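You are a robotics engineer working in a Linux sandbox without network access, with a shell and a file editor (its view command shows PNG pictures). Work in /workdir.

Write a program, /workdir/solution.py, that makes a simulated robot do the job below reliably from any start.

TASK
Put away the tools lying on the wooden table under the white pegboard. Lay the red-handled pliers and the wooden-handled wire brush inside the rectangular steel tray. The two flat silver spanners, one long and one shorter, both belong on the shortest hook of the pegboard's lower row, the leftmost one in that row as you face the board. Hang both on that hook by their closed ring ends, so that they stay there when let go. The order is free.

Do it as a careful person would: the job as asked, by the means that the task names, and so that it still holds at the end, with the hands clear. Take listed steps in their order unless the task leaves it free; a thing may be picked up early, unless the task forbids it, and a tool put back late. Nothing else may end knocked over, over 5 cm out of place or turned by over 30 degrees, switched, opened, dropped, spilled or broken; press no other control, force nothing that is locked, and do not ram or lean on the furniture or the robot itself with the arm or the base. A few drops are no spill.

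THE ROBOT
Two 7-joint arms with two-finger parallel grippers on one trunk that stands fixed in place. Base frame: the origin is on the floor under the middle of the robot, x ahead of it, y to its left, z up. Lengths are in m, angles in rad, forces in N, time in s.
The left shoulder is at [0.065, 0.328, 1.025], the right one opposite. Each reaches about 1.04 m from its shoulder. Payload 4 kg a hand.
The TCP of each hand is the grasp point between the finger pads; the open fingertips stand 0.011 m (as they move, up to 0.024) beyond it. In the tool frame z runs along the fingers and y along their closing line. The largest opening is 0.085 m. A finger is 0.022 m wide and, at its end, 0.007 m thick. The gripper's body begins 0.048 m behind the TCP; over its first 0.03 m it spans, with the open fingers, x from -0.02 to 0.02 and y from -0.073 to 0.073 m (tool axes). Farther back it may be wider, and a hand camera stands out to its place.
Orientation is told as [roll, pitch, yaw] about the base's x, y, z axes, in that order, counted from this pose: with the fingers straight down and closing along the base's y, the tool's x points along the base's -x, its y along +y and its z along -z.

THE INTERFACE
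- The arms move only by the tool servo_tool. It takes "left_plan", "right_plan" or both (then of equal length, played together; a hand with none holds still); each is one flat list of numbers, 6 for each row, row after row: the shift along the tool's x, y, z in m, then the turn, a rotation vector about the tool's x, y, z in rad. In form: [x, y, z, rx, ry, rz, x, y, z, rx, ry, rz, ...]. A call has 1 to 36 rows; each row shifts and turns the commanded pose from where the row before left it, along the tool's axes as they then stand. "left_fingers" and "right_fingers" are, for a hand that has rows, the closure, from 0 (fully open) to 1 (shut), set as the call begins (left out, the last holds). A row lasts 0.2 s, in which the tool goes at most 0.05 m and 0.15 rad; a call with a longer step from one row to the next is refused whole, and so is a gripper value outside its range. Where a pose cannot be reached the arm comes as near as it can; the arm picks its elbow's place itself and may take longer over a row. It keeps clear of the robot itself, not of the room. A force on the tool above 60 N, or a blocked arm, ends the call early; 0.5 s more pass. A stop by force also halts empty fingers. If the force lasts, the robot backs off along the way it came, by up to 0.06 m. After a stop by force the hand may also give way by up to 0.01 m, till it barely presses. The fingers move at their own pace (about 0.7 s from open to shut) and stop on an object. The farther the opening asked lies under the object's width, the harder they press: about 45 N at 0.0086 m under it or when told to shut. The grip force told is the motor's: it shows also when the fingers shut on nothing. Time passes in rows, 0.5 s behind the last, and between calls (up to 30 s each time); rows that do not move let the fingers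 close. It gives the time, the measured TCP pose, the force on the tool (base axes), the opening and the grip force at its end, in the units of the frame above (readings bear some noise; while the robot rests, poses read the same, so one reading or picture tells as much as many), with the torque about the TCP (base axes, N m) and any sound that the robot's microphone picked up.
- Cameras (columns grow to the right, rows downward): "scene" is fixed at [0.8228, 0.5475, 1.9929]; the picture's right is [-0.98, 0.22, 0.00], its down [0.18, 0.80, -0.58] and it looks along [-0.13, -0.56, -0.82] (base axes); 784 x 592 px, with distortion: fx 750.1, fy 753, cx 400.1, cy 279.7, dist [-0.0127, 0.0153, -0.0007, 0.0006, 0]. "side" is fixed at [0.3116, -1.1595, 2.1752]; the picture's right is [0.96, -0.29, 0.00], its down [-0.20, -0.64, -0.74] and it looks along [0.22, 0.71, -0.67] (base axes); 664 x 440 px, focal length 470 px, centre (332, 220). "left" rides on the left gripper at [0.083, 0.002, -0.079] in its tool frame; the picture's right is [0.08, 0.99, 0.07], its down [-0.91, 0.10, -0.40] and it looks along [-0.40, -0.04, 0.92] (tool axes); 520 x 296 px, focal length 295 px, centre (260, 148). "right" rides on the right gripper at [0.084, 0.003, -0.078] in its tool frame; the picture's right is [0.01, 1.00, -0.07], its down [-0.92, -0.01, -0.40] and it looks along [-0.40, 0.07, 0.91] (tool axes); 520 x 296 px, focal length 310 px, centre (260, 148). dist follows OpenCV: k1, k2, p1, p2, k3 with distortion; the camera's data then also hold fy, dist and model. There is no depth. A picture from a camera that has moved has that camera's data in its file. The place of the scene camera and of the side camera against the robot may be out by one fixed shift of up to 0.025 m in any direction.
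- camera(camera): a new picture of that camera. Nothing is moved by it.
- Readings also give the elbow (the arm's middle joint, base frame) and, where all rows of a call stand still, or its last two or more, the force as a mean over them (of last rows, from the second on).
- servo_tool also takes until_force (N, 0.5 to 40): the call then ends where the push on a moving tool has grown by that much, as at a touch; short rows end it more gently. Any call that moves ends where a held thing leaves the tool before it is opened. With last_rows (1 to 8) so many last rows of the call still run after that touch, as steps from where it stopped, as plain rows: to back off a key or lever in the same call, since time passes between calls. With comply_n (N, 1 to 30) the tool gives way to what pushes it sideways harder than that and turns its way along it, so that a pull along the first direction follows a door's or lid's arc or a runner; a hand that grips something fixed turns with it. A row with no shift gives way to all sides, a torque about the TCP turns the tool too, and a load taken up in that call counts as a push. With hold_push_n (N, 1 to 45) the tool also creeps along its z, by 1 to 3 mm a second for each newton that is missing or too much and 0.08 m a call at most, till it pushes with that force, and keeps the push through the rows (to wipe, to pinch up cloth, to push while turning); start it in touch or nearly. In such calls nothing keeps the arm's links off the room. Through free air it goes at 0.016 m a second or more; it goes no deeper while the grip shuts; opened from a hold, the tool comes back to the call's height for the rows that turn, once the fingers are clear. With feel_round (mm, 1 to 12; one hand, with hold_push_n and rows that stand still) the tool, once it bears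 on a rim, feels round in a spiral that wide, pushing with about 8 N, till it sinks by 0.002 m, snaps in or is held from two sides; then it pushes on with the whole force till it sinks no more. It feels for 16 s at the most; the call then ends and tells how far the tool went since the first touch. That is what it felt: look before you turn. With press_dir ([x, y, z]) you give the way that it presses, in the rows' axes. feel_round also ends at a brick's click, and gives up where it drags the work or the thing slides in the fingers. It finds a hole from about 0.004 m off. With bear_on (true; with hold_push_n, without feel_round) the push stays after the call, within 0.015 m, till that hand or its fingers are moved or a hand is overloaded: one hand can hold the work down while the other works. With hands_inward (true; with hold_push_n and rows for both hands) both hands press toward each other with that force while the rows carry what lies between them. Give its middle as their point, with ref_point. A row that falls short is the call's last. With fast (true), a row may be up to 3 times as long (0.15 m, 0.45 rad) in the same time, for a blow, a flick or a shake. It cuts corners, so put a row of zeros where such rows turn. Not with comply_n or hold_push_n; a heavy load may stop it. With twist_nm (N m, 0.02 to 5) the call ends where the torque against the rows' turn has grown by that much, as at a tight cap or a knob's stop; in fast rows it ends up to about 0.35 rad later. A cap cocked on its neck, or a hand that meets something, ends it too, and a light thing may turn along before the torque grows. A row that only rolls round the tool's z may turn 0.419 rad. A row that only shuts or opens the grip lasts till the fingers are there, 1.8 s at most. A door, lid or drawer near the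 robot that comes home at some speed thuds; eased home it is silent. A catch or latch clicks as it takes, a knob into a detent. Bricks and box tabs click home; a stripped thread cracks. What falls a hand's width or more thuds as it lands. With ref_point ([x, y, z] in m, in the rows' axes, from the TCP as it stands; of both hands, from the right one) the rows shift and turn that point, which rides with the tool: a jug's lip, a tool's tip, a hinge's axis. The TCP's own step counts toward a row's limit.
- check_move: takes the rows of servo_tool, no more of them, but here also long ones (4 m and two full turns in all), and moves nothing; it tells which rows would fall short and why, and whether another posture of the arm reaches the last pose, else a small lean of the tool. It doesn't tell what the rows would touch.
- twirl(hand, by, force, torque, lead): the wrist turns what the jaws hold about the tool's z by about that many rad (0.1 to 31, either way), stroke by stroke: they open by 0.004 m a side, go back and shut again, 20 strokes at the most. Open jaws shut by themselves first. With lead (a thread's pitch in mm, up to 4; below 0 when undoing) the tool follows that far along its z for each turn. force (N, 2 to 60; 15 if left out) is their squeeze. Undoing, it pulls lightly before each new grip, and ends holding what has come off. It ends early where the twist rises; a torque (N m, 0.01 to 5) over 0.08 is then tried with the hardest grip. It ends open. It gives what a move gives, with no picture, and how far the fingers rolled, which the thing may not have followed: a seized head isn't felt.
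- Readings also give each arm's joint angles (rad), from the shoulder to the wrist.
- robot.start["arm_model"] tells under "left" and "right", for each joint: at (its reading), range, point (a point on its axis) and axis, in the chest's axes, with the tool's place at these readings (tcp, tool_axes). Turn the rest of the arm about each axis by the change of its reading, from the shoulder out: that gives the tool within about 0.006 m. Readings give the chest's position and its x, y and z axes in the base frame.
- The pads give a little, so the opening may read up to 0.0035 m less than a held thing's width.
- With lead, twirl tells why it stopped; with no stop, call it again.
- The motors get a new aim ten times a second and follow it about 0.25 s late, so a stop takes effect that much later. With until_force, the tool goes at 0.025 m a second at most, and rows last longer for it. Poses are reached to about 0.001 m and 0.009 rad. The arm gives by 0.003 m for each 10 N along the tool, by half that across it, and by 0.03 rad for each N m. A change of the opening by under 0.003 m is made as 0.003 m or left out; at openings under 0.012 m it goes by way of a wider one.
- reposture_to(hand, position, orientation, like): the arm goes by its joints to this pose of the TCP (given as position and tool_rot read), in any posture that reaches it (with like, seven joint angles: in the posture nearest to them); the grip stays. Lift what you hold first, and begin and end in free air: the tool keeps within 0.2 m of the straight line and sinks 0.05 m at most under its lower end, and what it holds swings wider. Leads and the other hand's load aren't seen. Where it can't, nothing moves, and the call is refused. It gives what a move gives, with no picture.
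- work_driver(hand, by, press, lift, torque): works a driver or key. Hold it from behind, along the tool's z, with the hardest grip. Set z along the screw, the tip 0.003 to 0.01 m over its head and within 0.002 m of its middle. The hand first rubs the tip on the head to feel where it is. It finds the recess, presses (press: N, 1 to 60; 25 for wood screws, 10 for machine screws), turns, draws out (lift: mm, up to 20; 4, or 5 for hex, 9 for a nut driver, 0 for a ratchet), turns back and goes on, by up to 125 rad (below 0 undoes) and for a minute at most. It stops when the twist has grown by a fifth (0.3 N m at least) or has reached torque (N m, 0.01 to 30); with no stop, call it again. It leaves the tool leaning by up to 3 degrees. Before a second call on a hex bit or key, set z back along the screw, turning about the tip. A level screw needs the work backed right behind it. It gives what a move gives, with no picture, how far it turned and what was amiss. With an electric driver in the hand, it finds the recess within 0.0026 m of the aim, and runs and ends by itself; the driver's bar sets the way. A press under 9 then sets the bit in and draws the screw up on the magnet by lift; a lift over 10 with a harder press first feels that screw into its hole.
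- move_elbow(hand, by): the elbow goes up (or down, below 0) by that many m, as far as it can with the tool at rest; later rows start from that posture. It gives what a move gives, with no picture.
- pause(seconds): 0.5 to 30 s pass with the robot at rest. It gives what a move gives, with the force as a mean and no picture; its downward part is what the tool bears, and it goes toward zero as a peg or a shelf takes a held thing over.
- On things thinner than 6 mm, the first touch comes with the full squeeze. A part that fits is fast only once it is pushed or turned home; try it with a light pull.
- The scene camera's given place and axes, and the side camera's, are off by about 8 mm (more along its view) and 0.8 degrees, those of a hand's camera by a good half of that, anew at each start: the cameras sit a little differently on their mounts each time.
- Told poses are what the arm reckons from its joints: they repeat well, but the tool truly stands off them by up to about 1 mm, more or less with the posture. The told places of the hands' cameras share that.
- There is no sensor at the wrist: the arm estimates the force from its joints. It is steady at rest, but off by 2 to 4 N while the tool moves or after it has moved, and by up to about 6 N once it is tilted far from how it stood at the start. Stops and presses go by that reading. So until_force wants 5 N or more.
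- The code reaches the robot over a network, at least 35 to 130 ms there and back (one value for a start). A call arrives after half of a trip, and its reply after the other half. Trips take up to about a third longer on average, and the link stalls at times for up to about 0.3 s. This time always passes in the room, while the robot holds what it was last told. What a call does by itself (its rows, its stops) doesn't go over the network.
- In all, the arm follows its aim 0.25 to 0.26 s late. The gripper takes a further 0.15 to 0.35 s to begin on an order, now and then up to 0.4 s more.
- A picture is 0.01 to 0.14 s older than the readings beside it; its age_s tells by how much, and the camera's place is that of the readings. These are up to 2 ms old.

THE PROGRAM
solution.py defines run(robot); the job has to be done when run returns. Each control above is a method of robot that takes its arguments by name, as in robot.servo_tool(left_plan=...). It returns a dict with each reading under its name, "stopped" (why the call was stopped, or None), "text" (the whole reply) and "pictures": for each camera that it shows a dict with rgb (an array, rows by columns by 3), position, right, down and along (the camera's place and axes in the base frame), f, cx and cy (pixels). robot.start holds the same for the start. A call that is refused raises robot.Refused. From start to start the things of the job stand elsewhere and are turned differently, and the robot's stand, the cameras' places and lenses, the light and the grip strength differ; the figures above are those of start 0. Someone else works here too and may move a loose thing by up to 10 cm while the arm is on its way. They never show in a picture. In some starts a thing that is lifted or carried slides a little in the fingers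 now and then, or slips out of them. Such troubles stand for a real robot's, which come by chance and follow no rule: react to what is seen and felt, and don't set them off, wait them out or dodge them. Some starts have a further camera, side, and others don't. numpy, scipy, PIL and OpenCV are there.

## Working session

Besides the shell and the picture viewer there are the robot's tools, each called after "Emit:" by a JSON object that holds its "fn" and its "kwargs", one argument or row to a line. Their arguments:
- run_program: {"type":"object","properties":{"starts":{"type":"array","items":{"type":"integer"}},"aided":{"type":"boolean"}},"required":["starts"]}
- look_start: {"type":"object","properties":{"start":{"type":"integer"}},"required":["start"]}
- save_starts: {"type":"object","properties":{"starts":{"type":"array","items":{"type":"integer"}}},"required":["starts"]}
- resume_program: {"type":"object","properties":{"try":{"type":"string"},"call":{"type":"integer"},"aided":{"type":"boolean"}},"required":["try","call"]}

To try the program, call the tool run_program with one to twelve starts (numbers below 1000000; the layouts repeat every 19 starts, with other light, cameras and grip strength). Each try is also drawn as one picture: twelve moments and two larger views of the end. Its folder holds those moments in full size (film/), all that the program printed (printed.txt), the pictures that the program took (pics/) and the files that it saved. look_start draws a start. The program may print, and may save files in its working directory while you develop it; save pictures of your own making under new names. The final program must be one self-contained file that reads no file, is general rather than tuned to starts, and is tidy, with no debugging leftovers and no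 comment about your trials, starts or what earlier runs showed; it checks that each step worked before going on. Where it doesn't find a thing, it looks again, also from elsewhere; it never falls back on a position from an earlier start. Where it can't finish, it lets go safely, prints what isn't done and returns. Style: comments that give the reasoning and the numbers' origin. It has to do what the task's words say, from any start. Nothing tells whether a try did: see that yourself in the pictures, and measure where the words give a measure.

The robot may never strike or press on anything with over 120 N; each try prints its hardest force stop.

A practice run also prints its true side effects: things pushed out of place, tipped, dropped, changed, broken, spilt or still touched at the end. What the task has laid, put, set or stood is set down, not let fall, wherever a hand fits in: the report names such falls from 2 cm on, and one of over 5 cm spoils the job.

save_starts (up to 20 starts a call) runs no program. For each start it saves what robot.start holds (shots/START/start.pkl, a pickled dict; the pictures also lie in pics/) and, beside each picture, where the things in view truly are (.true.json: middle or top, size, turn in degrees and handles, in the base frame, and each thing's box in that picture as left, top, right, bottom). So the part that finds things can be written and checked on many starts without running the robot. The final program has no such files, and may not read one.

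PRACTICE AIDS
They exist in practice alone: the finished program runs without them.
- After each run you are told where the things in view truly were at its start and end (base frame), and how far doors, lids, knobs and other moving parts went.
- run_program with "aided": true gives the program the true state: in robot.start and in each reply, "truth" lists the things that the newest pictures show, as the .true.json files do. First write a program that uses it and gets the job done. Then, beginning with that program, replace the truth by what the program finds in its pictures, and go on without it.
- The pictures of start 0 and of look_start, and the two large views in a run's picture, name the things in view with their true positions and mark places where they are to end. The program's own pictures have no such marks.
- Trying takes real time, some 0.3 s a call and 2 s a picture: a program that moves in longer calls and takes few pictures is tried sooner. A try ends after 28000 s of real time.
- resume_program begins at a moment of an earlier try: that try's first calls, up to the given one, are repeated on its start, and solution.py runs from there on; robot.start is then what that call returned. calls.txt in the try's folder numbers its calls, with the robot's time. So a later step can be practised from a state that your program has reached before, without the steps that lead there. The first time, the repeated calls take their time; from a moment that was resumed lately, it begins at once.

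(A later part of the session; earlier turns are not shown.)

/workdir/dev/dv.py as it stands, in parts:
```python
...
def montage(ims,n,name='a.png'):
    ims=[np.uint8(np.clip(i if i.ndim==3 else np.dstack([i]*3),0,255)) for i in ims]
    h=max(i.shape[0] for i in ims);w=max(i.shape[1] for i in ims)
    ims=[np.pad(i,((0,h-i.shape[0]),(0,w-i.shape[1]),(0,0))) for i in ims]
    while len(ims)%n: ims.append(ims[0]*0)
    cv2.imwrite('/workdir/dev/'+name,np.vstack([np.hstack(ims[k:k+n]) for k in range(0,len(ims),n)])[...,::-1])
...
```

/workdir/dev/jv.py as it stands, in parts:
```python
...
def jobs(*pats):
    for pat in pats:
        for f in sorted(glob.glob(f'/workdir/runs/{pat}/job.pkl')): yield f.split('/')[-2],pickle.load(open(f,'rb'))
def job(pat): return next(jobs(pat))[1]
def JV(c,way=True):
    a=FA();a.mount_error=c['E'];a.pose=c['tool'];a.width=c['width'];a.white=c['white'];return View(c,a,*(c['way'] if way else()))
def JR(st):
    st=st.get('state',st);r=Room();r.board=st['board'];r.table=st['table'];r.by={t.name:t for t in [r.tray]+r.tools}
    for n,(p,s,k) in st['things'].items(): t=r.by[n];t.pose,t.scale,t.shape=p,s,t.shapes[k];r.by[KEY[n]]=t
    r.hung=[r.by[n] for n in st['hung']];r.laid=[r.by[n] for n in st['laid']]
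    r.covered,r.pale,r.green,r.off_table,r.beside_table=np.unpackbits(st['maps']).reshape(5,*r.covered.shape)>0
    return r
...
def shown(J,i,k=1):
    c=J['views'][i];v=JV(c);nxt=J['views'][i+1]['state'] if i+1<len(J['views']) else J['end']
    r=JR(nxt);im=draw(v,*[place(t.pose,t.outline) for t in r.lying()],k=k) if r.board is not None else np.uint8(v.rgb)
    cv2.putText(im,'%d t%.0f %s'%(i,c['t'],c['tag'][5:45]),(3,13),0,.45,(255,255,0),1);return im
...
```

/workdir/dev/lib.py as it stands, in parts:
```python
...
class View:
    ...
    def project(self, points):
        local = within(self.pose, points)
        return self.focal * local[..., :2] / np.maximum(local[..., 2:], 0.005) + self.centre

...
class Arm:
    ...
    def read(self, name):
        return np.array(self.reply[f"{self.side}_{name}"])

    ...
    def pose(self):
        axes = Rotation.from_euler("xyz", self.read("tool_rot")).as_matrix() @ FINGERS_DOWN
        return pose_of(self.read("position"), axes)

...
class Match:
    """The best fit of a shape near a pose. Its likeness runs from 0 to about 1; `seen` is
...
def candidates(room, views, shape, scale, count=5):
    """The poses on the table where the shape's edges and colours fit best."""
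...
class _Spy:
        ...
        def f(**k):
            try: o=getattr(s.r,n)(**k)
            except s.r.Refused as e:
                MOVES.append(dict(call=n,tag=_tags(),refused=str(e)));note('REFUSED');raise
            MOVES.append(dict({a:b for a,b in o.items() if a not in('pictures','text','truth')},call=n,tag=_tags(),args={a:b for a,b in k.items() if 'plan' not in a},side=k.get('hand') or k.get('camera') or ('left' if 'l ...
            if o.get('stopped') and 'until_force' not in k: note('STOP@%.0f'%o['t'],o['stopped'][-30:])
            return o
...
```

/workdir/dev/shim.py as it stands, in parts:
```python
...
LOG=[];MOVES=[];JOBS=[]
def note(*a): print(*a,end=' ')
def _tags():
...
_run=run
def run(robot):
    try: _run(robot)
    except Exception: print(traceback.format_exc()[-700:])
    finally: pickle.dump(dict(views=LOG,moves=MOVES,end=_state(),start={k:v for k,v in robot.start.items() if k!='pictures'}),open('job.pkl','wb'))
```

Emit:
{"fn": "run_program", "kwargs": {
  "starts": [1,3,4,7,9,10,11,12,13,14,15,16]
}}

```text
start 1: the program ran to its end; ended at 997 s after 439 calls; force stops 0; side effects: none; picture: runs/026_start1/film.png
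truly, at the start (base frame, m): pliers middle [0.703, -0.184, 0.773], turned 26.0 degrees; sample tray middle [0.928, -0.356, 0.788], turned 78.0 degrees; wire brush middle [0.791, 0.027, 0.785], turned 129.0 degrees; spanner middle [0.563, -0.033, 0.771], turned -60.0 degrees; bottom left pegboard hook top [0.783, 0.508, 1.427], turned -51.0 degrees; spanner middle [0.699, 0.002, 0.77], turned 126.0 degrees; intake form middle [0.429, 0.24, 0.766], its own corners [[0.302, 0.223, 0.766], [0.403, 0.114, 0.766], [0.557, 0.257, 0.766], [0.456, 0.365, 0.766]], 100% lying open
truly, at the end (base frame, m): pliers middle [0.953, -0.369, 0.777], turned 42.0 degrees; sample tray middle [0.928, -0.356, 0.788], turned 78.0 degrees; wire brush middle [0.787, 0.033, 0.785], turned 129.0 degrees; spanner middle [0.785, 0.523, 1.301], turned -124.0 degrees; bottom left pegboard hook top [0.783, 0.508, 1.427], turned -51.0 degrees; spanner middle [0.783, 0.494, 1.326], turned -129.0 degrees; paint brush middle [0.905, 0.379, 1.525], turned -141.0 degrees
board 164 left cal 434 0.02 hook 0.25 0.07 0.07 0.35 [0.783 0.508 1.428] cal 559 0.02 table 0.762 p0.73 t0.62 w0.61 l0.56 s0.56 
pliers 0.94 R45(8) 0.89/2 0.88/1 z4.1 w48.3 0.83/3 STOP@235 d pose is now the measured one Trying again: the pliers slipped from the fingers.

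pliers wide 0.89 R33(25) 
wire brush wide all The wire brush isn't to be seen on the table.

long spanner 0.72 L0(9) 0.81/3 0.85/1 z-0.3 w22.7 0.85/1 dz0 
long spanner 0.70 L50(3) 0.53/2 0.64/0 z-0.3 w22.4 0.65/7 ring 0.52 [-4  0  7] ring 0.43 [ 1  0 -1] bear 6 True -9 hung 0.37 0.06 
short spanner 0.63 L42(3) 0.60/3 0.56/1 z-0.1 w17.1 0.48/1 ring 0.44 [-1  0  4] ring 0.37 [1 0 0] bear 6 True -5 hung 0.28 0.30 hung 0.29 0.28 
pliers 0.89 R45(8) 0.87/3 0.81/1 z-0.2 w48.3 0.78/1 tray 0.86/3 dz-1 
wire brush wide all The wire brush isn't to be seen on the table.
hung 0.30 0.32 
wire brush wide all 0.81 L18(11) 0.85/3 0.73/1 z-0.2 w29.7 0.74/2 STOP@881 d pose is now the measured one Trying again: the wire brush slipped from the fingers.

wire brush wide all The wire brush isn't to be seen on the table.
hung 0.28 0.32 Not put away: wire brush.

start 3: the program ran to its end; ended at 808 s after 376 calls; force stops 0; side effects: none; picture: runs/026_start3/film.png
truly, at the start (base frame, m): pliers middle [0.473, 0.026, 0.762], turned -63.0 degrees; sample tray middle [0.68, -0.464, 0.777], turned -119.0 degrees; wire brush middle [0.763, -0.06, 0.775], turned 91.0 degrees; spanner middle [0.602, 0.02, 0.76], turned 94.0 degrees; bottom left pegboard hook top [1.006, 0.306, 1.417], turned -85.0 degrees; spanner middle [0.679, 0.033, 0.759], turned -79.0 degrees; intake form middle [0.563, 0.282, 0.755], its own corners [[0.448, 0.339, 0.755], [0.47, 0.193, 0.755], [0.678, 0.224, 0.755], [0.656, 0.371, 0.755]], 100% lying open
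truly, at the end (base frame, m): pliers middle [0.673, -0.418, 0.766], turned 92.0 degrees; sample tray middle [0.68, -0.464, 0.777], turned -119.0 degrees; wire brush middle [0.658, -0.483, 0.78], turned -83.0 degrees; spanner middle [1.016, 0.316, 1.291], turned -156.0 degrees; bottom left pegboard hook top [1.006, 0.306, 1.417], turned -85.0 degrees; spanner middle [0.998, 0.293, 1.315], turned -164.0 degrees; paint brush middle [1.035, 0.13, 1.515], turned -175.0 degrees
board 196 left cal 451 0.02 hook 0.30 0.09 0.07 0.33 [1.007 0.304 1.416] cal 570 0.03 table 0.753 p0.55 t0.50 l0.40 
pliers 0.90 R18(2) 0.90/3 0.76/2 z0.3 w48.8 0.74/2 tray 0.25/12 put back Trying again: the tray is no longer where it was.

pliers wide wide 0.90 R-22(2) 0.76/6 0.74/2 z0.0 w48.4 0.64/2 tray 0.87/6 dz2 
wire brush all 0.87 R45(5) 0.80/5 0.65/1 z-0.8 w29.9 0.69/7 REFUSED REFUSED tray 0.44/2 dz14 put back Trying again: the wire brush came down on something.

wire brush wide 0.70 R45(4) 0.76/6 0.65/1 z-0.9 w29.9 0.71/4 REFUSED tray 0.50/6 dz9 
long spanner 0.72 L50(2) 0.77/4 0.79/1 z-0.8 w22.4 0.79/2 ring 0.52 [-1  1 -2] ring 0.49 [1 0 1] bear 6 True -8 hung 0.37 0.07 
short spanner 0.69 L0(8) 0.71/2 0.79/2 z-0.9 w17.6 0.79/1 dz-0 
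short spanner 0.71 L50(1) 0.79/4 0.79/1 z-0.7 w17.6 0.79/2 ring 0.51 [0 0 0] ring 0.45 [-1  0 -1] bear 6 True -6 hung 0.25 0.32 hung 0.29 0.38 All four tools are put away.

start 4: the program ran to its end; ended at 565 s after 271 calls; force stops 0; side effects: none; picture: runs/026_start4/film.png
truly, at the start (base frame, m): pliers middle [0.669, -0.172, 0.766], turned 45.0 degrees; sample tray middle [0.854, -0.349, 0.781], turned -118.0 degrees; wire brush middle [0.787, 0.081, 0.778], turned 140.0 degrees; spanner middle [0.602, 0.026, 0.764], turned 119.0 degrees; bottom left pegboard hook top [0.766, 0.553, 1.42], turned -50.0 degrees; spanner middle [0.719, 0.039, 0.763], turned 144.0 degrees; intake form middle [0.417, 0.279, 0.759], its own corners [[0.29, 0.26, 0.759], [0.392, 0.153, 0.758], [0.544, 0.298, 0.758], [0.442, 0.405, 0.758]], 100% lying open
truly, at the end (base frame, m): pliers middle [0.874, -0.402, 0.77], turned 32.0 degrees; sample tray middle [0.854, -0.349, 0.781], turned -118.0 degrees; wire brush middle [0.836, -0.333, 0.782], turned 47.0 degrees; spanner middle [0.769, 0.568, 1.294], turned -124.0 degrees; bottom left pegboard hook top [0.766, 0.553, 1.42], turned -50.0 degrees; spanner middle [0.769, 0.54, 1.318], turned -126.0 degrees; paint brush middle [0.89, 0.425, 1.518], turned -140.0 degrees
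board 162 left cal 517 0.02 hook 0.30 0.09 0.08 0.38 [0.766 0.553 1.421] cal 699 0.02 table 0.758 p0.73 l0.61 s0.58 w0.54 t0.54 
pliers 0.88 R33(3) 0.89/1 0.85/1 z6.1 w48.3 0.79/2 tray 0.63/6 dz9 
wire brush 0.76 L18(8) 0.91/2 0.82/1 z-5.6 w29.9 0.79/2 dz0 
wire brush 0.47 R33(2) 0.47/3 0.44/1 z-5.9 w29.9 0.42/1 tray 0.74/1 dz2 
long spanner 0.80 L50(2) 0.85/8 0.84/4 z-5.4 w22.3 0.81/3 ring 0.56 [ 3  1 -2] ring 0.50 [0 0 0] bear 6 True -8 hung 0.33 0.24 
short spanner 0.73 L50(1) 0.73/3 0.70/2 z-5.5 w17.7 0.62/2 ring 0.53 [ 1  0 -2] ring 0.46 [ 1  0 -1] bear 6 True -7 hung 0.32 0.36 hung 0.32 0.34 All four tools are put away.

start 7: the program ran to its end; ended at 1219 s after 596 calls; force stops 0; side effects: none; picture: runs/026_start7/film.png
truly, at the start (base frame, m): pliers middle [0.518, -0.191, 0.776], turned 32.0 degrees; sample tray middle [0.589, -0.538, 0.79], turned -86.0 degrees; wire brush middle [0.74, -0.083, 0.788], turned 65.0 degrees; spanner middle [0.5, 0.001, 0.774], turned -88.0 degrees; bottom left pegboard hook top [1.02, 0.274, 1.43], turned -87.0 degrees; spanner middle [0.624, -0.032, 0.773], turned 109.0 degrees; intake form middle [0.577, 0.259, 0.768], its own corners [[0.463, 0.319, 0.769], [0.482, 0.173, 0.768], [0.69, 0.199, 0.768], [0.671, 0.346, 0.768]], 100% lying open
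truly, at the end (base frame, m): pliers middle [0.556, -0.254, 0.776], turned 40.0 degrees; sample tray middle [0.589, -0.538, 0.79], turned -86.0 degrees; wire brush middle [0.541, -0.543, 0.792], turned -71.0 degrees; spanner middle [1.027, 0.284, 1.304], turned -161.0 degrees; bottom left pegboard hook top [1.02, 0.274, 1.43], turned -87.0 degrees; spanner middle [1.01, 0.261, 1.328], turned -158.0 degrees; paint brush middle [1.045, 0.097, 1.528], turned -177.0 degrees
 left cal 549 0.02 hook 0.19 0.09 0.08 0.34 [1.02  0.274 1.43 ] cal 731 0.02 table 0.772 p0.74 l0.55 s0.51 t0.50 w0.48 
pliers 0.90 R18(3) 0.89/0 0.03/27 Trying again: the pliers is no longer where it was.

pliers 0.42 R18(45) 
wire brush 0.73 R18(1) 0.73/3 0.51/2 z-3.8 w30.0 0.50/2 tray 0.24/4 put back Trying again: the tray is no longer where it was.

wire brush wide wide 0.65 R18(1) 0.74/1 0.50/2 z-0.2 w30.0 0.50/0 tray 0.34/1 dz2 
long spanner 0.62 L0(9) 0.73/2 0.74/1 z-0.4 w23.2 0.74/1 dz-0 
long spanner 0.69 L50(3) 0.74/5 0.75/3 z-0.3 w22.8 0.74/3 ring 0.50 [ 1  0 -2] ring 0.46 [1 1 1] bear 6 True -4 hung 0.35 0.20 
short spanner 0.62 L50(2) 0.61/3 0.58/1 z-0.3 w17.6 0.54/0 ring 0.49 [-1  1 -1] ring 0.39 [ 1  0 -1] bear 6 True -5 hung 0.31 0.32 hung 0.29 0.33 
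pliers 0.42 R18(44) 0.41/2 0.40/1 z11.2 Trying again: a finger came down on something next to the pliers.

pliers 0.45 R0(44) 0.41/2 0.41/3 z14.6 Trying again: a finger came down on something next to the pliers.

pliers 0.42 R18(44) 0.45/2 0.48/3 z14.4 Trying again: a finger came down on something next to the pliers.

pliers 0.45 R18(44) 0.41/2 0.40/2 z10.1 Trying again: a finger came down on something next to the pliers.

pliers 0.41 R0(44) 0.42/2 0.40/2 z13.9 Trying again: a finger came down on something next to the pliers.

pliers 0.43 R18(44) 0.41/1 0.40/2 z11.4 Trying again: a finger came down on something next to the pliers.

pliers 0.42 R18(44) 0.41/1 0.40/2 z11.1 Trying again: a finger came down on something next to the pliers.

pliers 0.42 R-22(44) 0.39/4 0.32/8 Trying again: the pliers is no longer where it was.
hung 0.33 0.34 
pliers 0.42 R18(44) 0.42/1 0.40/1 z11.1 Trying again: a finger came down on something next to the pliers.

pliers 0.43 R0(44) 0.42/1 0.39/2 z13.9 Trying again: a finger came down on something next to the pliers.

pliers 0.41 R18(44) 0.42/1 0.40/2 z10.0 Trying again: a finger came down on something next to the pliers.

pliers 0.41 R0(44) 0.42/2 0.40/3 z13.2 Trying again: a finger came down on something next to the pliers.

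pliers wide 0.42 R-22(44) 0.40/1 0.35/6 Trying again: the pliers is no longer where it was.

pliers 0.43 R0(44) 0.41/2 0.40/2 z13.2 Trying again: a finger came down on something next to the pliers.

pliers 0.42 R0(45) 0.43/2 0.44/5 z13.4 Trying again: a finger came down on something next to the pliers.

pliers 0.43 R0(45) 0.43/2 0.45/5 z13.9 Trying again: a finger came down on something next to the pliers.
hung 0.24 0.30 Not put away: pliers.

start 9: the program ran to its end; ended at 535 s after 259 calls; force stops 0; side effects: none; picture: runs/026_start9/film.png
truly, at the start (base frame, m): pliers middle [0.543, -0.107, 0.775], turned -98.0 degrees; sample tray middle [0.685, -0.336, 0.79], turned -104.0 degrees; wire brush middle [0.751, -0.039, 0.788], turned 84.0 degrees; spanner middle [0.517, 0.159, 0.773], turned -88.0 degrees; bottom left pegboard hook top [0.994, 0.436, 1.43], turned -83.0 degrees; spanner middle [0.658, 0.038, 0.772], turned 103.0 degrees; intake form middle [0.552, 0.395, 0.768], its own corners [[0.435, 0.447, 0.768], [0.463, 0.302, 0.768], [0.669, 0.342, 0.768], [0.641, 0.487, 0.768]], 100% lying open
truly, at the end (base frame, m): pliers middle [0.662, -0.32, 0.779], turned 106.0 degrees; sample tray middle [0.685, -0.336, 0.79], turned -104.0 degrees; wire brush middle [0.723, -0.34, 0.792], turned 61.0 degrees; spanner middle [1.003, 0.447, 1.304], turned -159.0 degrees; bottom left pegboard hook top [0.994, 0.436, 1.43], turned -83.0 degrees; spanner middle [0.984, 0.423, 1.328], turned -162.0 degrees; paint brush middle [1.03, 0.261, 1.528], turned -173.0 degrees
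board 172 left cal 635 0.02 hook 0.27 0.08 0.08 0.34 [0.993 0.437 1.43 ] cal 622 0.02 table 0.761 p0.71 t0.52 l0.52 w0.50 s0.43 
pliers 0.88 R-22(2) 0.72/12 Trying again: the pliers is no longer where it was.

pliers 0.89 R-22(2) 0.73/12 0.75/6 z6.1 w37.9 Trying again: the fingers didn't close on the pliers as planned.

pliers 0.88 R-22(2) 0.73/7 0.78/1 z0.1 w48.0 0.72/2 tray 0.70/6 dz2 
wire brush 0.89 R33(2) 0.91/1 0.89/1 z-0.4 w30.0 0.83/3 tray 0.63/1 dz2 
long spanner 0.68 L50(2) 0.73/1 0.78/3 z1.3 w22.3 0.79/0 REFUSED ring 0.49 [-1  1  1] ring 0.40 [ 0 -1  0] bear 6 True -8 hung 0.37 0.19 
short spanner 0.66 L50(2) 0.71/3 0.67/2 z0.4 w17.5 0.64/3 ring 0.51 [-1  0  0] ring 0.43 [-1  0  0] bear 6 True -5 hung 0.25 0.29 hung 0.22 0.30 All four tools are put away.

start 10: the program ran to its end; ended at 1205 s after 525 calls; force stops 0; side effects: none; picture: runs/026_start10/film.png
truly, at the start (base frame, m): pliers middle [0.62, -0.108, 0.77], turned 112.0 degrees; sample tray middle [0.928, -0.269, 0.785], turned 129.0 degrees; wire brush middle [0.76, 0.112, 0.782], turned 119.0 degrees; spanner middle [0.594, 0.057, 0.768], turned 127.0 degrees; bottom left pegboard hook top [0.78, 0.579, 1.424], turned -52.0 degrees; spanner middle [0.659, 0.09, 0.767], turned 112.0 degrees; intake form middle [0.424, 0.314, 0.763], its own corners [[0.296, 0.299, 0.763], [0.395, 0.189, 0.763], [0.551, 0.33, 0.763], [0.452, 0.44, 0.763]], 100% lying open
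truly, at the end (base frame, m): pliers middle [0.943, -0.242, 0.774], turned -22.0 degrees; sample tray middle [0.928, -0.269, 0.785], turned 129.0 degrees; wire brush middle [0.9, -0.286, 0.786], turned 144.0 degrees; spanner middle [0.784, 0.594, 1.298], turned -127.0 degrees; bottom left pegboard hook top [0.78, 0.579, 1.424], turned -52.0 degrees; spanner middle [0.783, 0.566, 1.322], turned -128.0 degrees; paint brush middle [0.901, 0.448, 1.522], turned -142.0 degrees
board 181 left cal 589 0.02 hook 0.25 0.09 0.09 0.35 [0.78  0.579 1.424] cal 591 0.02 table 0.759 p0.74 t0.59 w0.55 l0.53 s0.53 
pliers 0.88 R45(4) 0.80/4 0.78/1 z4.0 w48.3 0.75/3 tray 0.35/3 dz7 
wire brush 0.83 L18(10) 0.87/1 0.83/1 z-0.8 w29.7 0.73/2 dz3 
wire brush 0.79 R-22(4) 0.60/2 0.42/1 z-0.0 w30.0 0.36/7 Trying again: the wire brush is no longer where it was.

wire brush 0.81 R-22(4) 0.60/3 0.42/2 z-0.1 w30.0 0.34/4 Trying again: the wire brush is no longer where it was.

wire brush 0.74 R-22(4) 0.60/3 0.43/2 z-0.3 w30.0 0.35/9 Trying again: the wire brush is no longer where it was.

wire brush 0.80 R-22(4) 0.61/2 0.43/2 z-0.1 w30.0 0.37/5 Trying again: the wire brush is no longer where it was.

wire brush 0.78 R-22(4) 0.60/3 0.44/2 z-0.2 w30.0 0.37/6 Trying again: the wire brush is no longer where it was.

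wire brush 0.82 R33(4) 0.78/2 0.56/1 z-0.2 w30.0 0.60/4 tray 0.37/5 dz21 put back Trying again: the wire brush came down on something.

wire brush wide 0.77 R45(4) 0.69/3 0.53/2 z0.1 w20.8 0.65/15 Trying again: the wire brush is no longer where it was.

long spanner 0.69 L50(1) 0.77/6 0.74/3 z-0.8 w22.7 0.73/4 ring 0.52 [-5 -1 -1] ring 0.48 [0 0 0] bear 6 True -6 hung 0.34 0.06 
short spanner 0.67 L42(1) 0.75/3 0.75/2 z-0.8 w18.1 0.75/3 ring 0.45 [-5 -2  1] ring 0.38 [0 0 0] bear 6 True -6 hung 0.28 0.36 hung 0.27 0.30 
wire brush 0.83 R-22(4) 0.58/2 0.43/1 z-0.1 w30.0 0.33/6 Trying again: the wire brush is no longer where it was.

wire brush 0.80 R-22(4) 0.57/2 0.43/2 z0.1 w30.0 0.33/7 Trying again: the wire brush is no longer where it was.

wire brush 0.77 R45(4) 0.72/3 0.61/1 z0.1 w21.9 0.68/5 tray 0.46/2 dz4 hung 0.29 0.37 All four tools are put away.

start 11: the program ran to its end; ended at 704 s after 355 calls; force stops 0; side effects: none; picture: runs/026_start11/film.png
truly, at the start (base frame, m): pliers middle [0.304, -0.433, 0.773], turned 60.0 degrees; sample tray middle [0.14, -0.837, 0.788], turned -117.0 degrees; wire brush middle [0.512, -0.591, 0.785], turned 51.0 degrees; spanner middle [0.406, -0.45, 0.771], turned 53.0 degrees; bottom left pegboard hook top [0.933, -0.536, 1.427], turned -131.0 degrees; spanner middle [0.44, -0.517, 0.77], turned 46.0 degrees; jaw crusher hopper lid middle [0.505, 0.639, 0.935], turned to -0.0 degrees (shut 0.0, open 100.0); intake form middle [0.606, -0.237, 0.766], its own corners [[0.566, -0.115, 0.766], [0.477, -0.234, 0.765], [0.645, -0.36, 0.765], [0.734, -0.241, 0.765]], 100% lying open
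truly, at the end (base frame, m): pliers middle [0.183, -0.817, 0.777], turned -125.0 degrees; sample tray middle [0.14, -0.837, 0.788], turned -117.0 degrees; wire brush middle [0.114, -0.827, 0.789], turned -140.0 degrees; spanner middle [0.948, -0.536, 1.301], turned 149.0 degrees; bottom left pegboard hook top [0.933, -0.536, 1.427], turned -131.0 degrees; spanner middle [0.921, -0.541, 1.325], turned 151.0 degrees; paint brush middle [0.828, -0.68, 1.525], turned 139.0 degrees
truly, parts that move: jaw crusher hopper lid turns from 0 (shut) to 100 (open) degrees: -0 at the start, -0 to -0 on the way, -0 at the end
board 142 right cal 430 0.03 hook 0.21 0.08 0.06 0.25 [ 0.934 -0.537  1.429] Looking again: the short hook isn't at the board's left edge.
cal 338 0.02 hook 0.26 0.05 0.04 0.26 [ 0.934 -0.537  1.429] Looking again: the short hook isn't at the board's left edge.
cal 443 0.02 hook 0.18 0.05 0.05 0.28 [ 0.934 -0.537  1.429] cal 876 0.02 table 0.765 p0.79 w0.76 t0.65 l0.61 s0.59 
pliers 0.88 R-22(4) 0.96/2 0.88/2 z0.6 w48.7 0.82/2 tray 0.67/2 dz3 
wire brush 0.88 R0(1) 0.86/2 0.84/1 z0.9 w29.5 0.60/1 tray 0.66/3 dz2 
long spanner 0.69 R50(3) 0.77/3 0.79/1 z0.1 w22.3 0.77/0 STOP@456 d pose is now the measured one Trying again: the long spanner slipped from the fingers.

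long spanner wide 0.69 R50(3) 0.78/4 0.81/1 z0.3 w22.3 0.77/10 ring 0.51 [-2  0  2] ring 0.48 [0 1 0] bear 6 True -1 hung 0.33 0.20 
short spanner 0.69 R50(1) 0.75/2 0.74/1 z0.4 w17.7 0.71/1 STOP@566 d pose is now the measured one Trying again: the short spanner slipped from the fingers.

short spanner wide 0.69 R50(1) 0.75/2 0.75/1 z0.3 w17.7 0.71/1 ring 0.46 [-1  0  1] ring 0.40 [0 0 0] bear 6 True -5 hung 0.33 0.31 hung 0.28 0.30 
pliers wide hung 0.30 0.36 All four tools are put away.

start 12: the program ran to its end; ended at 1123 s after 498 calls; force stops 0; side effects: none; picture: runs/026_start12/film.png
truly, at the start (base frame, m): pliers middle [0.714, -0.147, 0.777], turned -172.0 degrees; sample tray middle [0.885, -0.316, 0.791], turned 39.0 degrees; wire brush middle [0.771, 0.026, 0.789], turned 122.0 degrees; spanner middle [0.5, 0.042, 0.775], turned -57.0 degrees; bottom left pegboard hook top [0.768, 0.56, 1.431], turned -51.0 degrees; spanner middle [0.681, 0.06, 0.774], turned 129.0 degrees; intake form middle [0.417, 0.289, 0.769], its own corners [[0.29, 0.271, 0.77], [0.391, 0.163, 0.769], [0.544, 0.306, 0.769], [0.443, 0.414, 0.769]], 100% lying open
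truly, at the end (base frame, m): pliers middle [0.906, -0.336, 0.781], turned -155.0 degrees; sample tray middle [0.885, -0.316, 0.791], turned 39.0 degrees; wire brush middle [0.87, -0.294, 0.793], turned -163.0 degrees; spanner middle [0.769, 0.573, 1.305], turned -126.0 degrees; bottom left pegboard hook top [0.768, 0.56, 1.431], turned -51.0 degrees; spanner middle [0.824, -0.076, 0.774], turned 93.0 degrees; paint brush middle [0.892, 0.431, 1.529], turned -141.0 degrees
h 0.72 L18(9) 0.81/0 0.82/1 z0.4 w29.6 0.77/2 dz3 
wire brush 0.80 R18(2) 0.87/1 0.80/1 z0.5 w30.0 0.85/2 tray 0.44/2 dz6 
long spanner 0.64 R0(7) 0.65/3 0.76/3 z0.6 w23.0 0.82/2 dz0 
long spanner 0.69 L50(1) 0.73/3 0.76/0 z0.4 w22.6 0.72/1 STOP@540 d pose is now the measured one Trying again: the long spanner slipped from the fingers.

long spanner wide 0.70 L50(1) 0.74/3 0.76/1 z0.4 w22.6 0.74/5 ring 0.52 [1 0 0] ring 0.49 [-4  1  2] ring 0.54 [0 0 0] ring 0.48 [0 0 0] bear 6 True -7 hung 0.29 0.10 
short spanner 0.66 L50(1) 0.69/2 0.69/1 z0.4 w17.5 0.67/1 STOP@692 d pose is now the measured one Trying again: the short spanner slipped from the fingers.

short spanner wide Trying again: no grip brings the short spanner to its place.

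short spanner Trying again: no grip brings the short spanner to its place.

short spanner Trying again: no grip brings the short spanner to its place.

short spanner Trying again: no grip brings the short spanner to its place.

short spanner Trying again: no grip brings the short spanner to its place.

short spanner Trying again: no grip brings the short spanner to its place.

short spanner Trying again: no grip brings the short spanner to its place.
hung 0.32 0.09 
short spanner Trying again: no grip brings the short spanner to its place.

short spanner Trying again: no grip brings the short spanner to its place.

short spanner Trying again: no grip brings the short spanner to its place.

short spanner Trying again: no grip brings the short spanner to its place.

short spanner Trying again: no grip brings the short spanner to its place.

short spanner Trying again: no grip brings the short spanner to its place.

short spanner wide Trying again: no grip brings the short spanner to its place.

short spanner wide Trying again: no grip brings the short spanner to its place.
hung 0.35 0.10 
short spanner Trying again: no grip brings the short spanner to its place.

short spanner Trying again: no grip brings the short spanner to its place.

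short spanner Trying again: no grip brings the short spanner to its place.

short spanner Trying again: no grip brings the short spanner to its place.

short spanner Trying again: no grip brings the short spanner to its place.

short spanner Trying again: no grip brings the short spanner to its place.

short spanner Trying again: no grip brings the short spanner to its place.

short spanner Trying again: no grip brings the short spanner to its place.
hung 0.36 0.07 Not put away: short spanner.

start 13: the program ran to its end; ended at 491 s after 225 calls; force stops 0; side effects: none; picture: runs/026_start13/film.png
truly, at the start (base frame, m): pliers middle [0.479, -0.085, 0.767], turned -100.0 degrees; sample tray middle [0.607, -0.451, 0.782], turned -97.0 degrees; wire brush middle [0.712, -0.094, 0.779], turned 83.0 degrees; spanner middle [0.538, -0.035, 0.765], turned 92.0 degrees; bottom left pegboard hook top [1.009, 0.288, 1.421], turned -89.0 degrees; spanner middle [0.65, -0.144, 0.764], turned 96.0 degrees; intake form middle [0.566, 0.294, 0.76], its own corners [[0.455, 0.359, 0.76], [0.467, 0.212, 0.76], [0.676, 0.229, 0.76], [0.664, 0.376, 0.76]], 100% lying open
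truly, at the end (base frame, m): pliers middle [0.581, -0.427, 0.771], turned 68.0 degrees; sample tray middle [0.607, -0.451, 0.782], turned -97.0 degrees; wire brush middle [0.642, -0.458, 0.783], turned -82.0 degrees; spanner middle [1.022, 0.298, 1.295], turned -165.0 degrees; bottom left pegboard hook top [1.009, 0.288, 1.421], turned -89.0 degrees; spanner middle [1.001, 0.277, 1.32], turned 177.0 degrees; paint brush middle [1.026, 0.11, 1.519], turned -179.0 degrees
board 192 left cal 533 0.02 hook 0.30 0.09 0.10 0.35 [1.009 0.288 1.422] cal 571 0.02 table 0.759 p0.73 t0.64 w0.60 l0.57 s0.55 
pliers 0.88 R33(19) 0.91/1 0.95/1 z0.6 w48.3 0.91/1 tray 0.66/2 dz3 
wire brush 0.85 R18(1) 0.76/1 0.74/1 z-0.0 w29.9 0.74/1 tray 0.59/3 dz2 
long spanner 0.72 L50(3) 0.75/3 0.77/0 z-0.8 w22.3 0.78/1 ring 0.53 [ 0  1 -1] ring 0.41 [-1  0  1] bear 6 True -9 hung 0.35 0.22 
short spanner 0.70 L50(2) 0.70/4 0.68/1 z-0.8 w17.7 0.66/1 ring 0.52 [0 0 0] ring 0.40 [0 0 0] bear 6 True -5 hung 0.31 0.29 hung 0.26 0.33 All four tools are put away.

start 14: the program ran to its end; ended at 777 s after 341 calls; force stops 0; side effects: none; picture: runs/026_start14/film.png
truly, at the start (base frame, m): pliers middle [0.489, -0.277, 0.759], turned 97.0 degrees; sample tray middle [0.635, -0.586, 0.774], turned -159.0 degrees; wire brush middle [0.689, -0.339, 0.772], turned -9.0 degrees; spanner middle [0.564, -0.087, 0.757], turned 80.0 degrees; bottom left pegboard hook top [1.022, 0.216, 1.414], turned -84.0 degrees; spanner middle [0.668, -0.128, 0.756], turned 107.0 degrees
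truly, at the end (base frame, m): pliers middle [0.549, -0.357, 0.759], turned 60.0 degrees; sample tray middle [0.635, -0.586, 0.774], turned -159.0 degrees; wire brush middle [0.63, -0.539, 0.776], turned 6.0 degrees; spanner middle [1.028, 0.226, 1.288], turned -160.0 degrees; bottom left pegboard hook top [1.022, 0.216, 1.414], turned -84.0 degrees; spanner middle [1.014, 0.203, 1.312], turned -160.0 degrees; paint brush middle [1.054, 0.04, 1.512], turned -174.0 degrees
board 177 left cal 618 0.03 hook 0.27 0.07 0.06 0.34 [1.023 0.216 1.414] cal 682 0.02 table 0.757 p0.67 w0.61 l0.51 s0.50 t0.49 
pliers 0.83 R-22(2) 0.79/2 0.02/2 Trying again: the pliers is no longer where it was.

pliers wide all The pliers isn't to be seen on the table.

wire brush 0.79 R0(1) 0.79/4 0.75/1 z-5.4 w29.6 0.50/3 tray 0.26/4 put back Trying again: the tray is no longer where it was.

wire brush wide 0.77 R0(1) 0.79/9 0.74/1 z-0.0 w30.1 0.49/2 tray 0.36/3 dz2 
long spanner 0.70 L46(1) 0.72/7 0.63/4 z0.0 w22.7 0.57/2 ring 0.51 [ 1  0 -3] ring 0.50 [1 0 0] bear 6 True -5 hung 0.36 0.20 
short spanner 0.62 L42(1) 0.63/3 0.64/0 z-0.0 w17.6 0.62/1 ring 0.53 [ 0  0 -3] ring 0.44 [ 1 -1  1] bear 6 True -4 hung 0.27 0.28 hung 0.31 0.31 
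pliers wide all The pliers isn't to be seen on the table.

wire brush wide hung 0.28 0.33 
pliers wide all The pliers isn't to be seen on the table.
hung 0.27 0.37 Not put away: pliers.

start 15: the program ran to its end; ended at 1781 s after 828 calls; force stops 0; side effects: none; picture: runs/026_start15/film.png
truly, at the start (base frame, m): pliers middle [0.547, 0.058, 0.775], turned -52.0 degrees; sample tray middle [0.953, -0.138, 0.79], turned -180.0 degrees; wire brush middle [0.777, 0.238, 0.787], turned 136.0 degrees; spanner middle [0.605, 0.197, 0.773], turned 146.0 degrees; bottom left pegboard hook top [0.753, 0.646, 1.429], turned -48.0 degrees; spanner middle [0.725, 0.19, 0.772], turned 131.0 degrees; intake form middle [0.415, 0.359, 0.768], its own corners [[0.288, 0.335, 0.768], [0.395, 0.232, 0.768], [0.541, 0.382, 0.768], [0.435, 0.486, 0.768]], 100% lying open
truly, at the end (base frame, m): pliers middle [0.931, -0.101, 0.779], turned 22.0 degrees; sample tray middle [0.955, -0.139, 0.79], turned 180.0 degrees; wire brush middle [0.95, -0.178, 0.791], turned -164.0 degrees; spanner middle [0.755, 0.661, 1.303], turned -127.0 degrees; bottom left pegboard hook top [0.753, 0.646, 1.429], turned -48.0 degrees; spanner middle [0.755, 0.631, 1.328], turned -122.0 degrees; paint brush middle [0.883, 0.523, 1.527], turned -138.0 degrees
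board 167 left cal 493 0.02 hook 0.22 0.10 0.08 0.34 [0.753 0.645 1.431] cal 530 0.02 table 0.769 p0.81 t0.76 w0.70 l0.62 s0.61 
pliers 0.88 R45(3) 0.88/1 0.86/1 z-1.2 w48.4 0.82/2 tray 0.92/3 dz1 
wire brush 0.88 L45(8) 0.90/1 0.61/8 z0.9 w30.0 0.83/8 tray 0.76/1 dz15 put back STOP@321 d pose is now the measured one Trying again: the wire brush came down on something.

wire brush wide 0.90 L45(8) 0.91/1 0.59/8 z0.7 w30.0 0.83/8 tray 0.58/4 dz15 put back Trying again: the wire brush came down on something.

wire brush wide 0.85 L45(9) 0.91/2 0.57/6 z0.6 w30.0 0.83/8 STOP@499 d pose is now the measured one Trying again: the wire brush slipped from the fingers.

wire brush wide 0.87 L45(8) 0.93/1 0.56/6 z0.6 w30.0 0.82/5 tray 0.69/3 dz18 put back Trying again: the wire brush came down on something.

wire brush wide 0.84 L45(7) 0.91/3 0.59/8 z0.7 w30.0 0.79/6 STOP@689 d pose is now the measured one Trying again: the wire brush slipped from the fingers.

wire brush wide 0.85 L45(8) 0.89/2 0.58/7 z0.7 w30.0 0.83/7 tray 0.66/3 dz15 put back Trying again: the wire brush came down on something.

wire brush wide 0.86 L45(7) 0.92/0 0.59/10 z0.8 w30.0 0.77/3 tray 0.74/2 dz15 put back Trying again: the wire brush came down on something.

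wire brush wide 0.84 L45(7) 0.91/1 0.61/9 z0.7 w30.0 0.79/6 tray 0.75/1 dz25 put back Trying again: the wire brush came down on something.

long spanner 0.71 L50(3) 0.73/3 0.77/1 z0.9 w22.4 0.74/1 ring 0.52 [-5  0  8] ring 0.41 [1 0 0] bear 6 True -5 hung 0.36 0.18 
short spanner 0.68 L0(15) 0.75/4 0.71/1 z1.2 w18.0 0.78/1 dz0 
short spanner 0.62 L50(1) 0.70/2 0.71/4 z0.7 w17.6 0.65/4 ring 0.53 [-7 -2 12] ring 0.40 [ 1 -1 -1] bear 6 True -5 hung 0.32 0.36 hung 0.34 0.38 
wire brush 0.88 L45(8) 0.90/1 0.58/8 z0.4 w30.0 0.84/8 tray 0.78/3 dz19 put back Trying again: the wire brush came down on something.

wire brush wide 0.90 L45(8) 0.90/1 0.58/7 z0.4 w30.0 0.83/6 tray 0.76/1 dz15 put back Trying again: the wire brush came down on something.

wire brush wide all 0.81 L45(8) 0.87/3 0.59/8 z0.6 w30.0 0.80/5 tray 0.76/1 dz21 put back Trying again: the wire brush came down on something.

wire brush wide wide 0.84 L0(9) 0.90/2 0.80/1 z0.8 w29.6 0.76/3 dz0 
wire brush 0.79 R45(4) 0.90/3 0.81/2 z0.0 w21.6 0.86/3 tray 0.91/1 dz4 hung 0.29 0.32 All four tools are put away.

start 16: the program ran to its end; ended at 648 s after 307 calls; force stops 0; side effects: none; picture: runs/026_start16/film.png
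truly, at the start (base frame, m): pliers middle [0.672, -0.197, 0.77], turned 38.0 degrees; sample tray middle [0.872, -0.312, 0.785], turned 49.0 degrees; wire brush middle [0.783, 0.023, 0.783], turned 132.0 degrees; spanner middle [0.475, -0.004, 0.768], turned -41.0 degrees; bottom left pegboard hook top [0.781, 0.515, 1.425], turned -52.0 degrees; spanner middle [0.714, -0.012, 0.767], turned 133.0 degrees; intake form middle [0.426, 0.249, 0.763], its own corners [[0.299, 0.232, 0.763], [0.398, 0.123, 0.763], [0.553, 0.265, 0.763], [0.454, 0.374, 0.763]], 100% lying open; sieve with pan middle [0.61, 0.433, 0.82], turned -111.0 degrees
truly, at the end (base frame, m): pliers middle [0.89, -0.359, 0.774], turned 18.0 degrees; sample tray middle [0.873, -0.312, 0.785], turned 49.0 degrees; wire brush middle [0.859, -0.289, 0.787], turned 26.0 degrees; spanner middle [0.786, 0.532, 1.298], turned -124.0 degrees; bottom left pegboard hook top [0.781, 0.515, 1.425], turned -52.0 degrees; spanner middle [0.785, 0.503, 1.323], turned -128.0 degrees; paint brush middle [0.903, 0.385, 1.523], turned -142.0 degrees
board 171 left cal 486 0.03 hook 0.26 0.07 0.08 0.32 [0.781 0.515 1.425] cal 650 0.02 table 0.756 p0.67 w0.54 t0.53 l0.45 s0.45 
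pliers 0.92 R33(3) 0.96/3 0.91/1 z6.9 w49.0 0.82/4 tray 0.66/7 dz8 
wire brush 0.78 L18(8) 0.88/1 0.80/2 z0.0 w29.9 0.71/3 dz0 
wire brush 0.82 R33(2) 0.85/3 0.79/1 z-0.2 w29.9 0.76/2 tray 0.74/5 dz2 
long spanner 0.72 R0(9) 0.79/4 0.77/4 z-0.5 w22.8 0.80/4 dz-0 
long spanner 0.74 L50(2) 0.73/7 0.76/1 z-0.1 w22.4 0.73/1 ring 0.51 [-4  0  4] ring 0.44 [0 0 1] bear 6 True -10 hung 0.36 0.15 
short spanner 0.70 L42(1) 0.69/6 0.70/2 z-0.1 w17.3 0.66/1 ring 0.41 [-2  0  3] ring 0.38 [0 0 1] bear 6 True -6 hung 0.29 0.29 hung 0.29 0.31 All four tools are put away.
```

```bash
cd /workdir/dev; python - <<'E'
s=open('shim.py').read()
s=s.replace("def note(*a): print(*a,end=' ')","""NOTES=[];_print=print
def note(*a): NOTES.append(' '.join(map(str,a))+(' @%.0f '%JOBS[-1].busy.reply['t'] if a and str(a[0])[0]=='\\n' else ' '))
def _quiet(*a): NOTES.append('<'+' '.join(map(str,a)).replace('Trying again: ','')+'> ')""")
s=s.replace("""    try: _run(robot)
    except Exception: print(traceback.format_exc()[-700:])
    finally: pickle""","""    globals()['print']=_quiet
    try: _run(robot)
    except Exception: _print(traceback.format_exc()[-700:])
    finally: open('notes.txt','w').write(''.join(NOTES)+'\\n');_print(sum(n[0]=='<' for n in NOTES)-1,NOTES[-1]);pickle""")
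open('shim.py','w').write(s)
E
cat > t25.py <<'E'
from jv import *
ims=[]
for n,name,pos,t0,cnt in (('026_start1','brush',(0.79,0.03),240,4),('026_start7','pliers',(.556,-.254),230,2),('026_start14','pliers',(.549,-.357),215,3)):
    J=job(n);k=0
    for i,c in enumerate(J['views']):
        if c['t']>t0 and 'find' in c['tag'] and k<cnt:
            v=JV(c);r=JR(c);x,y=v.project(np.array([*pos,r.table]))
            if 120<x<400 and 50<y<200:
                k+=1;th=r.by[name];M=[Match([v],th.shape,p,th.scale) for p in candidates(r,[v],th.shape,th.scale)]
                print(n,i,c['t'],c['cam'],'scale %.3f'%th.scale,[('%.2f s%.1f d%.0f'%(m.likeness,m.seen,np.linalg.norm(m.pose[:2,3]-pos)*1e3)) for m in M[:3]],{k:(round(float(t[1]),2)) for k,t in c['state']['things'].items()}.values());ims.append(shown(J,i))
montage(ims,3)
E
python t25.py
```

```text
026_start1 25 273.8 left scale 0.982 ['0.83 s0.3 d11', '0.25 s1.0 d46', '0.30 s1.0 d31'] dict_values([0.99, 1.01, 0.98, 1.0, 0.98])
026_start1 26 276.4 left scale 0.982 ['0.75 s1.0 d6', '0.45 s1.0 d7', '0.53 s1.0 d26'] dict_values([0.99, 1.01, 0.98, 1.0, 0.98])
026_start1 27 281.1 left scale 1.010 ['0.58 s0.3 d7', '0.26 s1.0 d94', '0.21 s1.0 d67'] dict_values([0.99, 1.01, 1.01, 1.0, 1.0])
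026_start1 30 295.1 left scale 1.010 ['0.76 s1.0 d6', '0.47 s1.0 d6', '0.51 s1.0 d25'] dict_values([0.99, 1.01, 1.01, 1.0, 1.0])
026_start7 58 641.5 right scale 1.036 ['0.42 s1.0 d8', '0.42 s1.0 d29', '0.17 s1.0 d84'] dict_values([1.01, 1.04, 1.03, 1.02, 1.01])
026_start7 62 672.4 right scale 1.030 ['0.40 s1.0 d8', '0.45 s1.0 d28', '0.25 s1.0 d87'] dict_values([1.02, 1.03, 1.02, 1.02, 1.01])
026_start14 27 220.2 right scale 1.022 ['0.37 s1.0 d8', '0.34 s1.0 d29', '0.21 s1.0 d86'] dict_values([1.0, 1.02, 1.01, 1.0, 1.0])
026_start14 28 222.6 right scale 1.022 ['0.11 s1.0 d164', '0.11 s1.0 d176', '0.07 s1.0 d642'] dict_values([1.0, 1.02, 1.01, 1.0, 1.0])
026_start14 30 268.7 right scale 1.022 ['0.35 s1.0 d29', '0.21 s1.0 d127', '0.30 s1.0 d61'] dict_values([1.0, 1.02, 1.01, 1.0, 1.0])
```

View /workdir/dev/a.png

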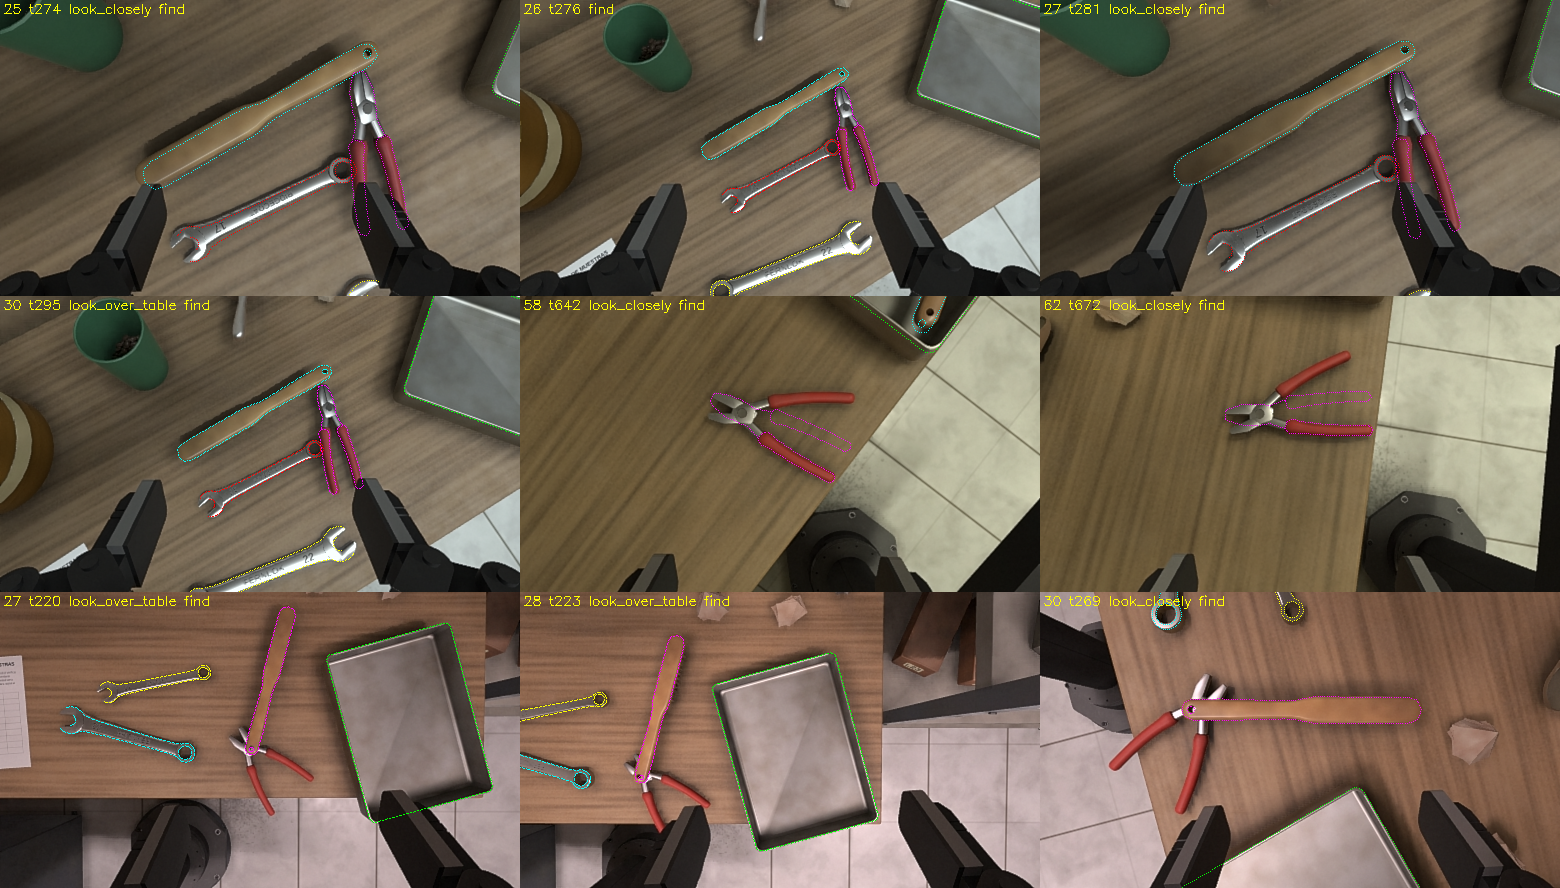

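```bash
cd /workdir/dev; cat > t26.py <<'E'
from jv import *
# slips: time since lift-off, height
for n,J in jobs(*sys.argv[1:]):
    t=None;o=[];cnt=0
    for m in J['moves']:
        if 't' not in m: continue
        h=m['side']
        if m['args'].get(h+'_fingers')==1: t=m['t']
        if t and 'carry' in m['tag'] and not cnt==t: cnt=t;o.append('.')
        if t and cnt==t and m[h+'_width']<0.004: o[-1]='[@%.0f +%.1fs h%.2f %s]'%(m['t'],m['t']-t,m[h+'_position'][2]-J['end']['table'],m['tag'].split()[1]);t=None
    print(n,*o)
E
python t26.py '026_*'; python jv.py 026_start15 295 323 m | cut -c1-170
cat > t27.py <<'E'
from jv import *
ims=[]
def add(n,f,k=0):
    J=job(n);I=[i for i,c in enumerate(J['views']) if f(c)];ims.append(shown(J,I[k]))
add('026_start3',lambda c:'lay' in c['tag']);add('026_start7',lambda c:'lay' in c['tag']);add('026_start14',lambda c:'lay' in c['tag'])
add('026_start10',lambda c:'see_again' in c['tag'],8);add('026_start4',lambda c:'see_again' in c['tag'],2);add('026_start4',lambda c:'see_again' in c['tag'],6)
add('026_start15',lambda c:'see_again' in c['tag'],4);add('026_start15',lambda c:'lay' in c['tag'],1);add('026_start12',lambda c:c['t']>692,0)
montage(ims,3)
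E
python t27.py
```

```text
026_start1 [@235 +5.2s h0.21 swing] . . . . [@881 +3.2s h0.16 withdraw]
026_start10 . . [@722 +24.9s h0.06 put_back] . . .
026_start11 . . [@456 +2.7s h0.12 withdraw] . .
026_start12 . . . . [@540 +3.0s h0.12 withdraw] . [@692 +6.6s h0.51 swing]
026_start13 . . . .
026_start14 . . . .
026_start15 . [@321 +29.3s h0.09 put_back] . [@499 +3.7s h0.19 withdraw] . . . . . . . . . . . .
026_start16 . . . . . .
026_start3 . . . . . . .
026_start4 . . . . .
026_start7 . . . . .
026_start9 . . . .
132 298.1 servo l move swing travel carry lay [0.924, 0.068, 1.074] F [-2.4, 4.8, -2.3] w 0.03 [0.6, 0.9, 0.7, 1.2, 0.9, -0.3, -1.2]  
133 300.4 servo l move swing travel carry lay [0.876, -0.09, 0.957] F [-1.8, 1.5, -0.8] w 0.03 [0.5, 1.2, -0.3, 0.5, 0.6, 0.7, -0.9]  
134 301.9 servo l move travel carry lay [0.876, -0.092, 0.938] F [-3.9, 3.1, -2.0] w 0.03 [0.5, 1.2, -0.2, 0.5, 0.6, 0.7, -0.9]  
136 304.3 servo l move lower lay [0.875, -0.091, 0.859] F [-1.6, 3.4, 0.4] w 0.03 [0.5, 1.2, -0.2, 0.6, 0.6, 0.5, -1.0]  
137 307.0 servo l move lower lay [0.875, -0.091, 0.826] F [-2.4, 2.9, -1.2] w 0.03 [0.5, 1.3, -0.1, 0.7, 0.6, 0.5, -1.0] stopped in row 2 (left hand): the force on the to
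138 308.8 servo l move withdraw travel put_back [0.876, -0.09, 0.962] F [-1.2, 1.6, -0.9] w 0.03 [0.5, 1.2, -0.2, 0.5, 0.5, 0.7, -0.8]  
139 311.9 servo l move swing travel put_back [0.829, 0.146, 0.986] F [-2.2, 4.4, -1.9] w 0.03 [-0.1, 1.0, -0.7, 0.9, 0.3, 0.8, 0.1]  
140 313.8 repos l reposture swing travel put_back [0.829, 0.146, 0.986] F [-2.3, 1.8, -2.1] w 0.03 [-0.0, 0.9, -0.4, 0.9, -0.0, 0.8, 0.3]  
141 316.6 servo l move swing travel put_back [0.718, 0.294, 0.957] F [-2.5, 3.0, -0.8] w 0.03 [-0.7, 0.8, -0.8, 1.5, -0.1, 0.5, 1.1]  
142 318.6 repos l reposture swing travel put_back [0.718, 0.295, 0.957] F [-1.1, 2.5, -1.8] w 0.03 [-0.5, 0.7, -0.5, 1.5, -0.5, 0.6, 1.4]  
143 319.4 servo l move travel put_back [0.718, 0.295, 0.936] F [-1.0, 2.4, -1.1] w 0.03 [-0.6, 0.8, -0.5, 1.5, -0.6, 0.5, 1.4]  
144 320.8 servo l move put_back [0.719, 0.295, 0.858] F [-2.6, 1.4, 1.1] w 0.0 [-0.6, 0.9, -0.6, 1.6, -0.6, 0.4, 1.6] stopped in row 4 (left hand): the held thing left th
145 322.7 servo l move let_go put_back [0.719, 0.295, 0.857] F [-0.8, 1.3, -0.5] w 0.0484 [-0.6, 0.9, -0.6, 1.6, -0.6, 0.4, 1.6]  
```

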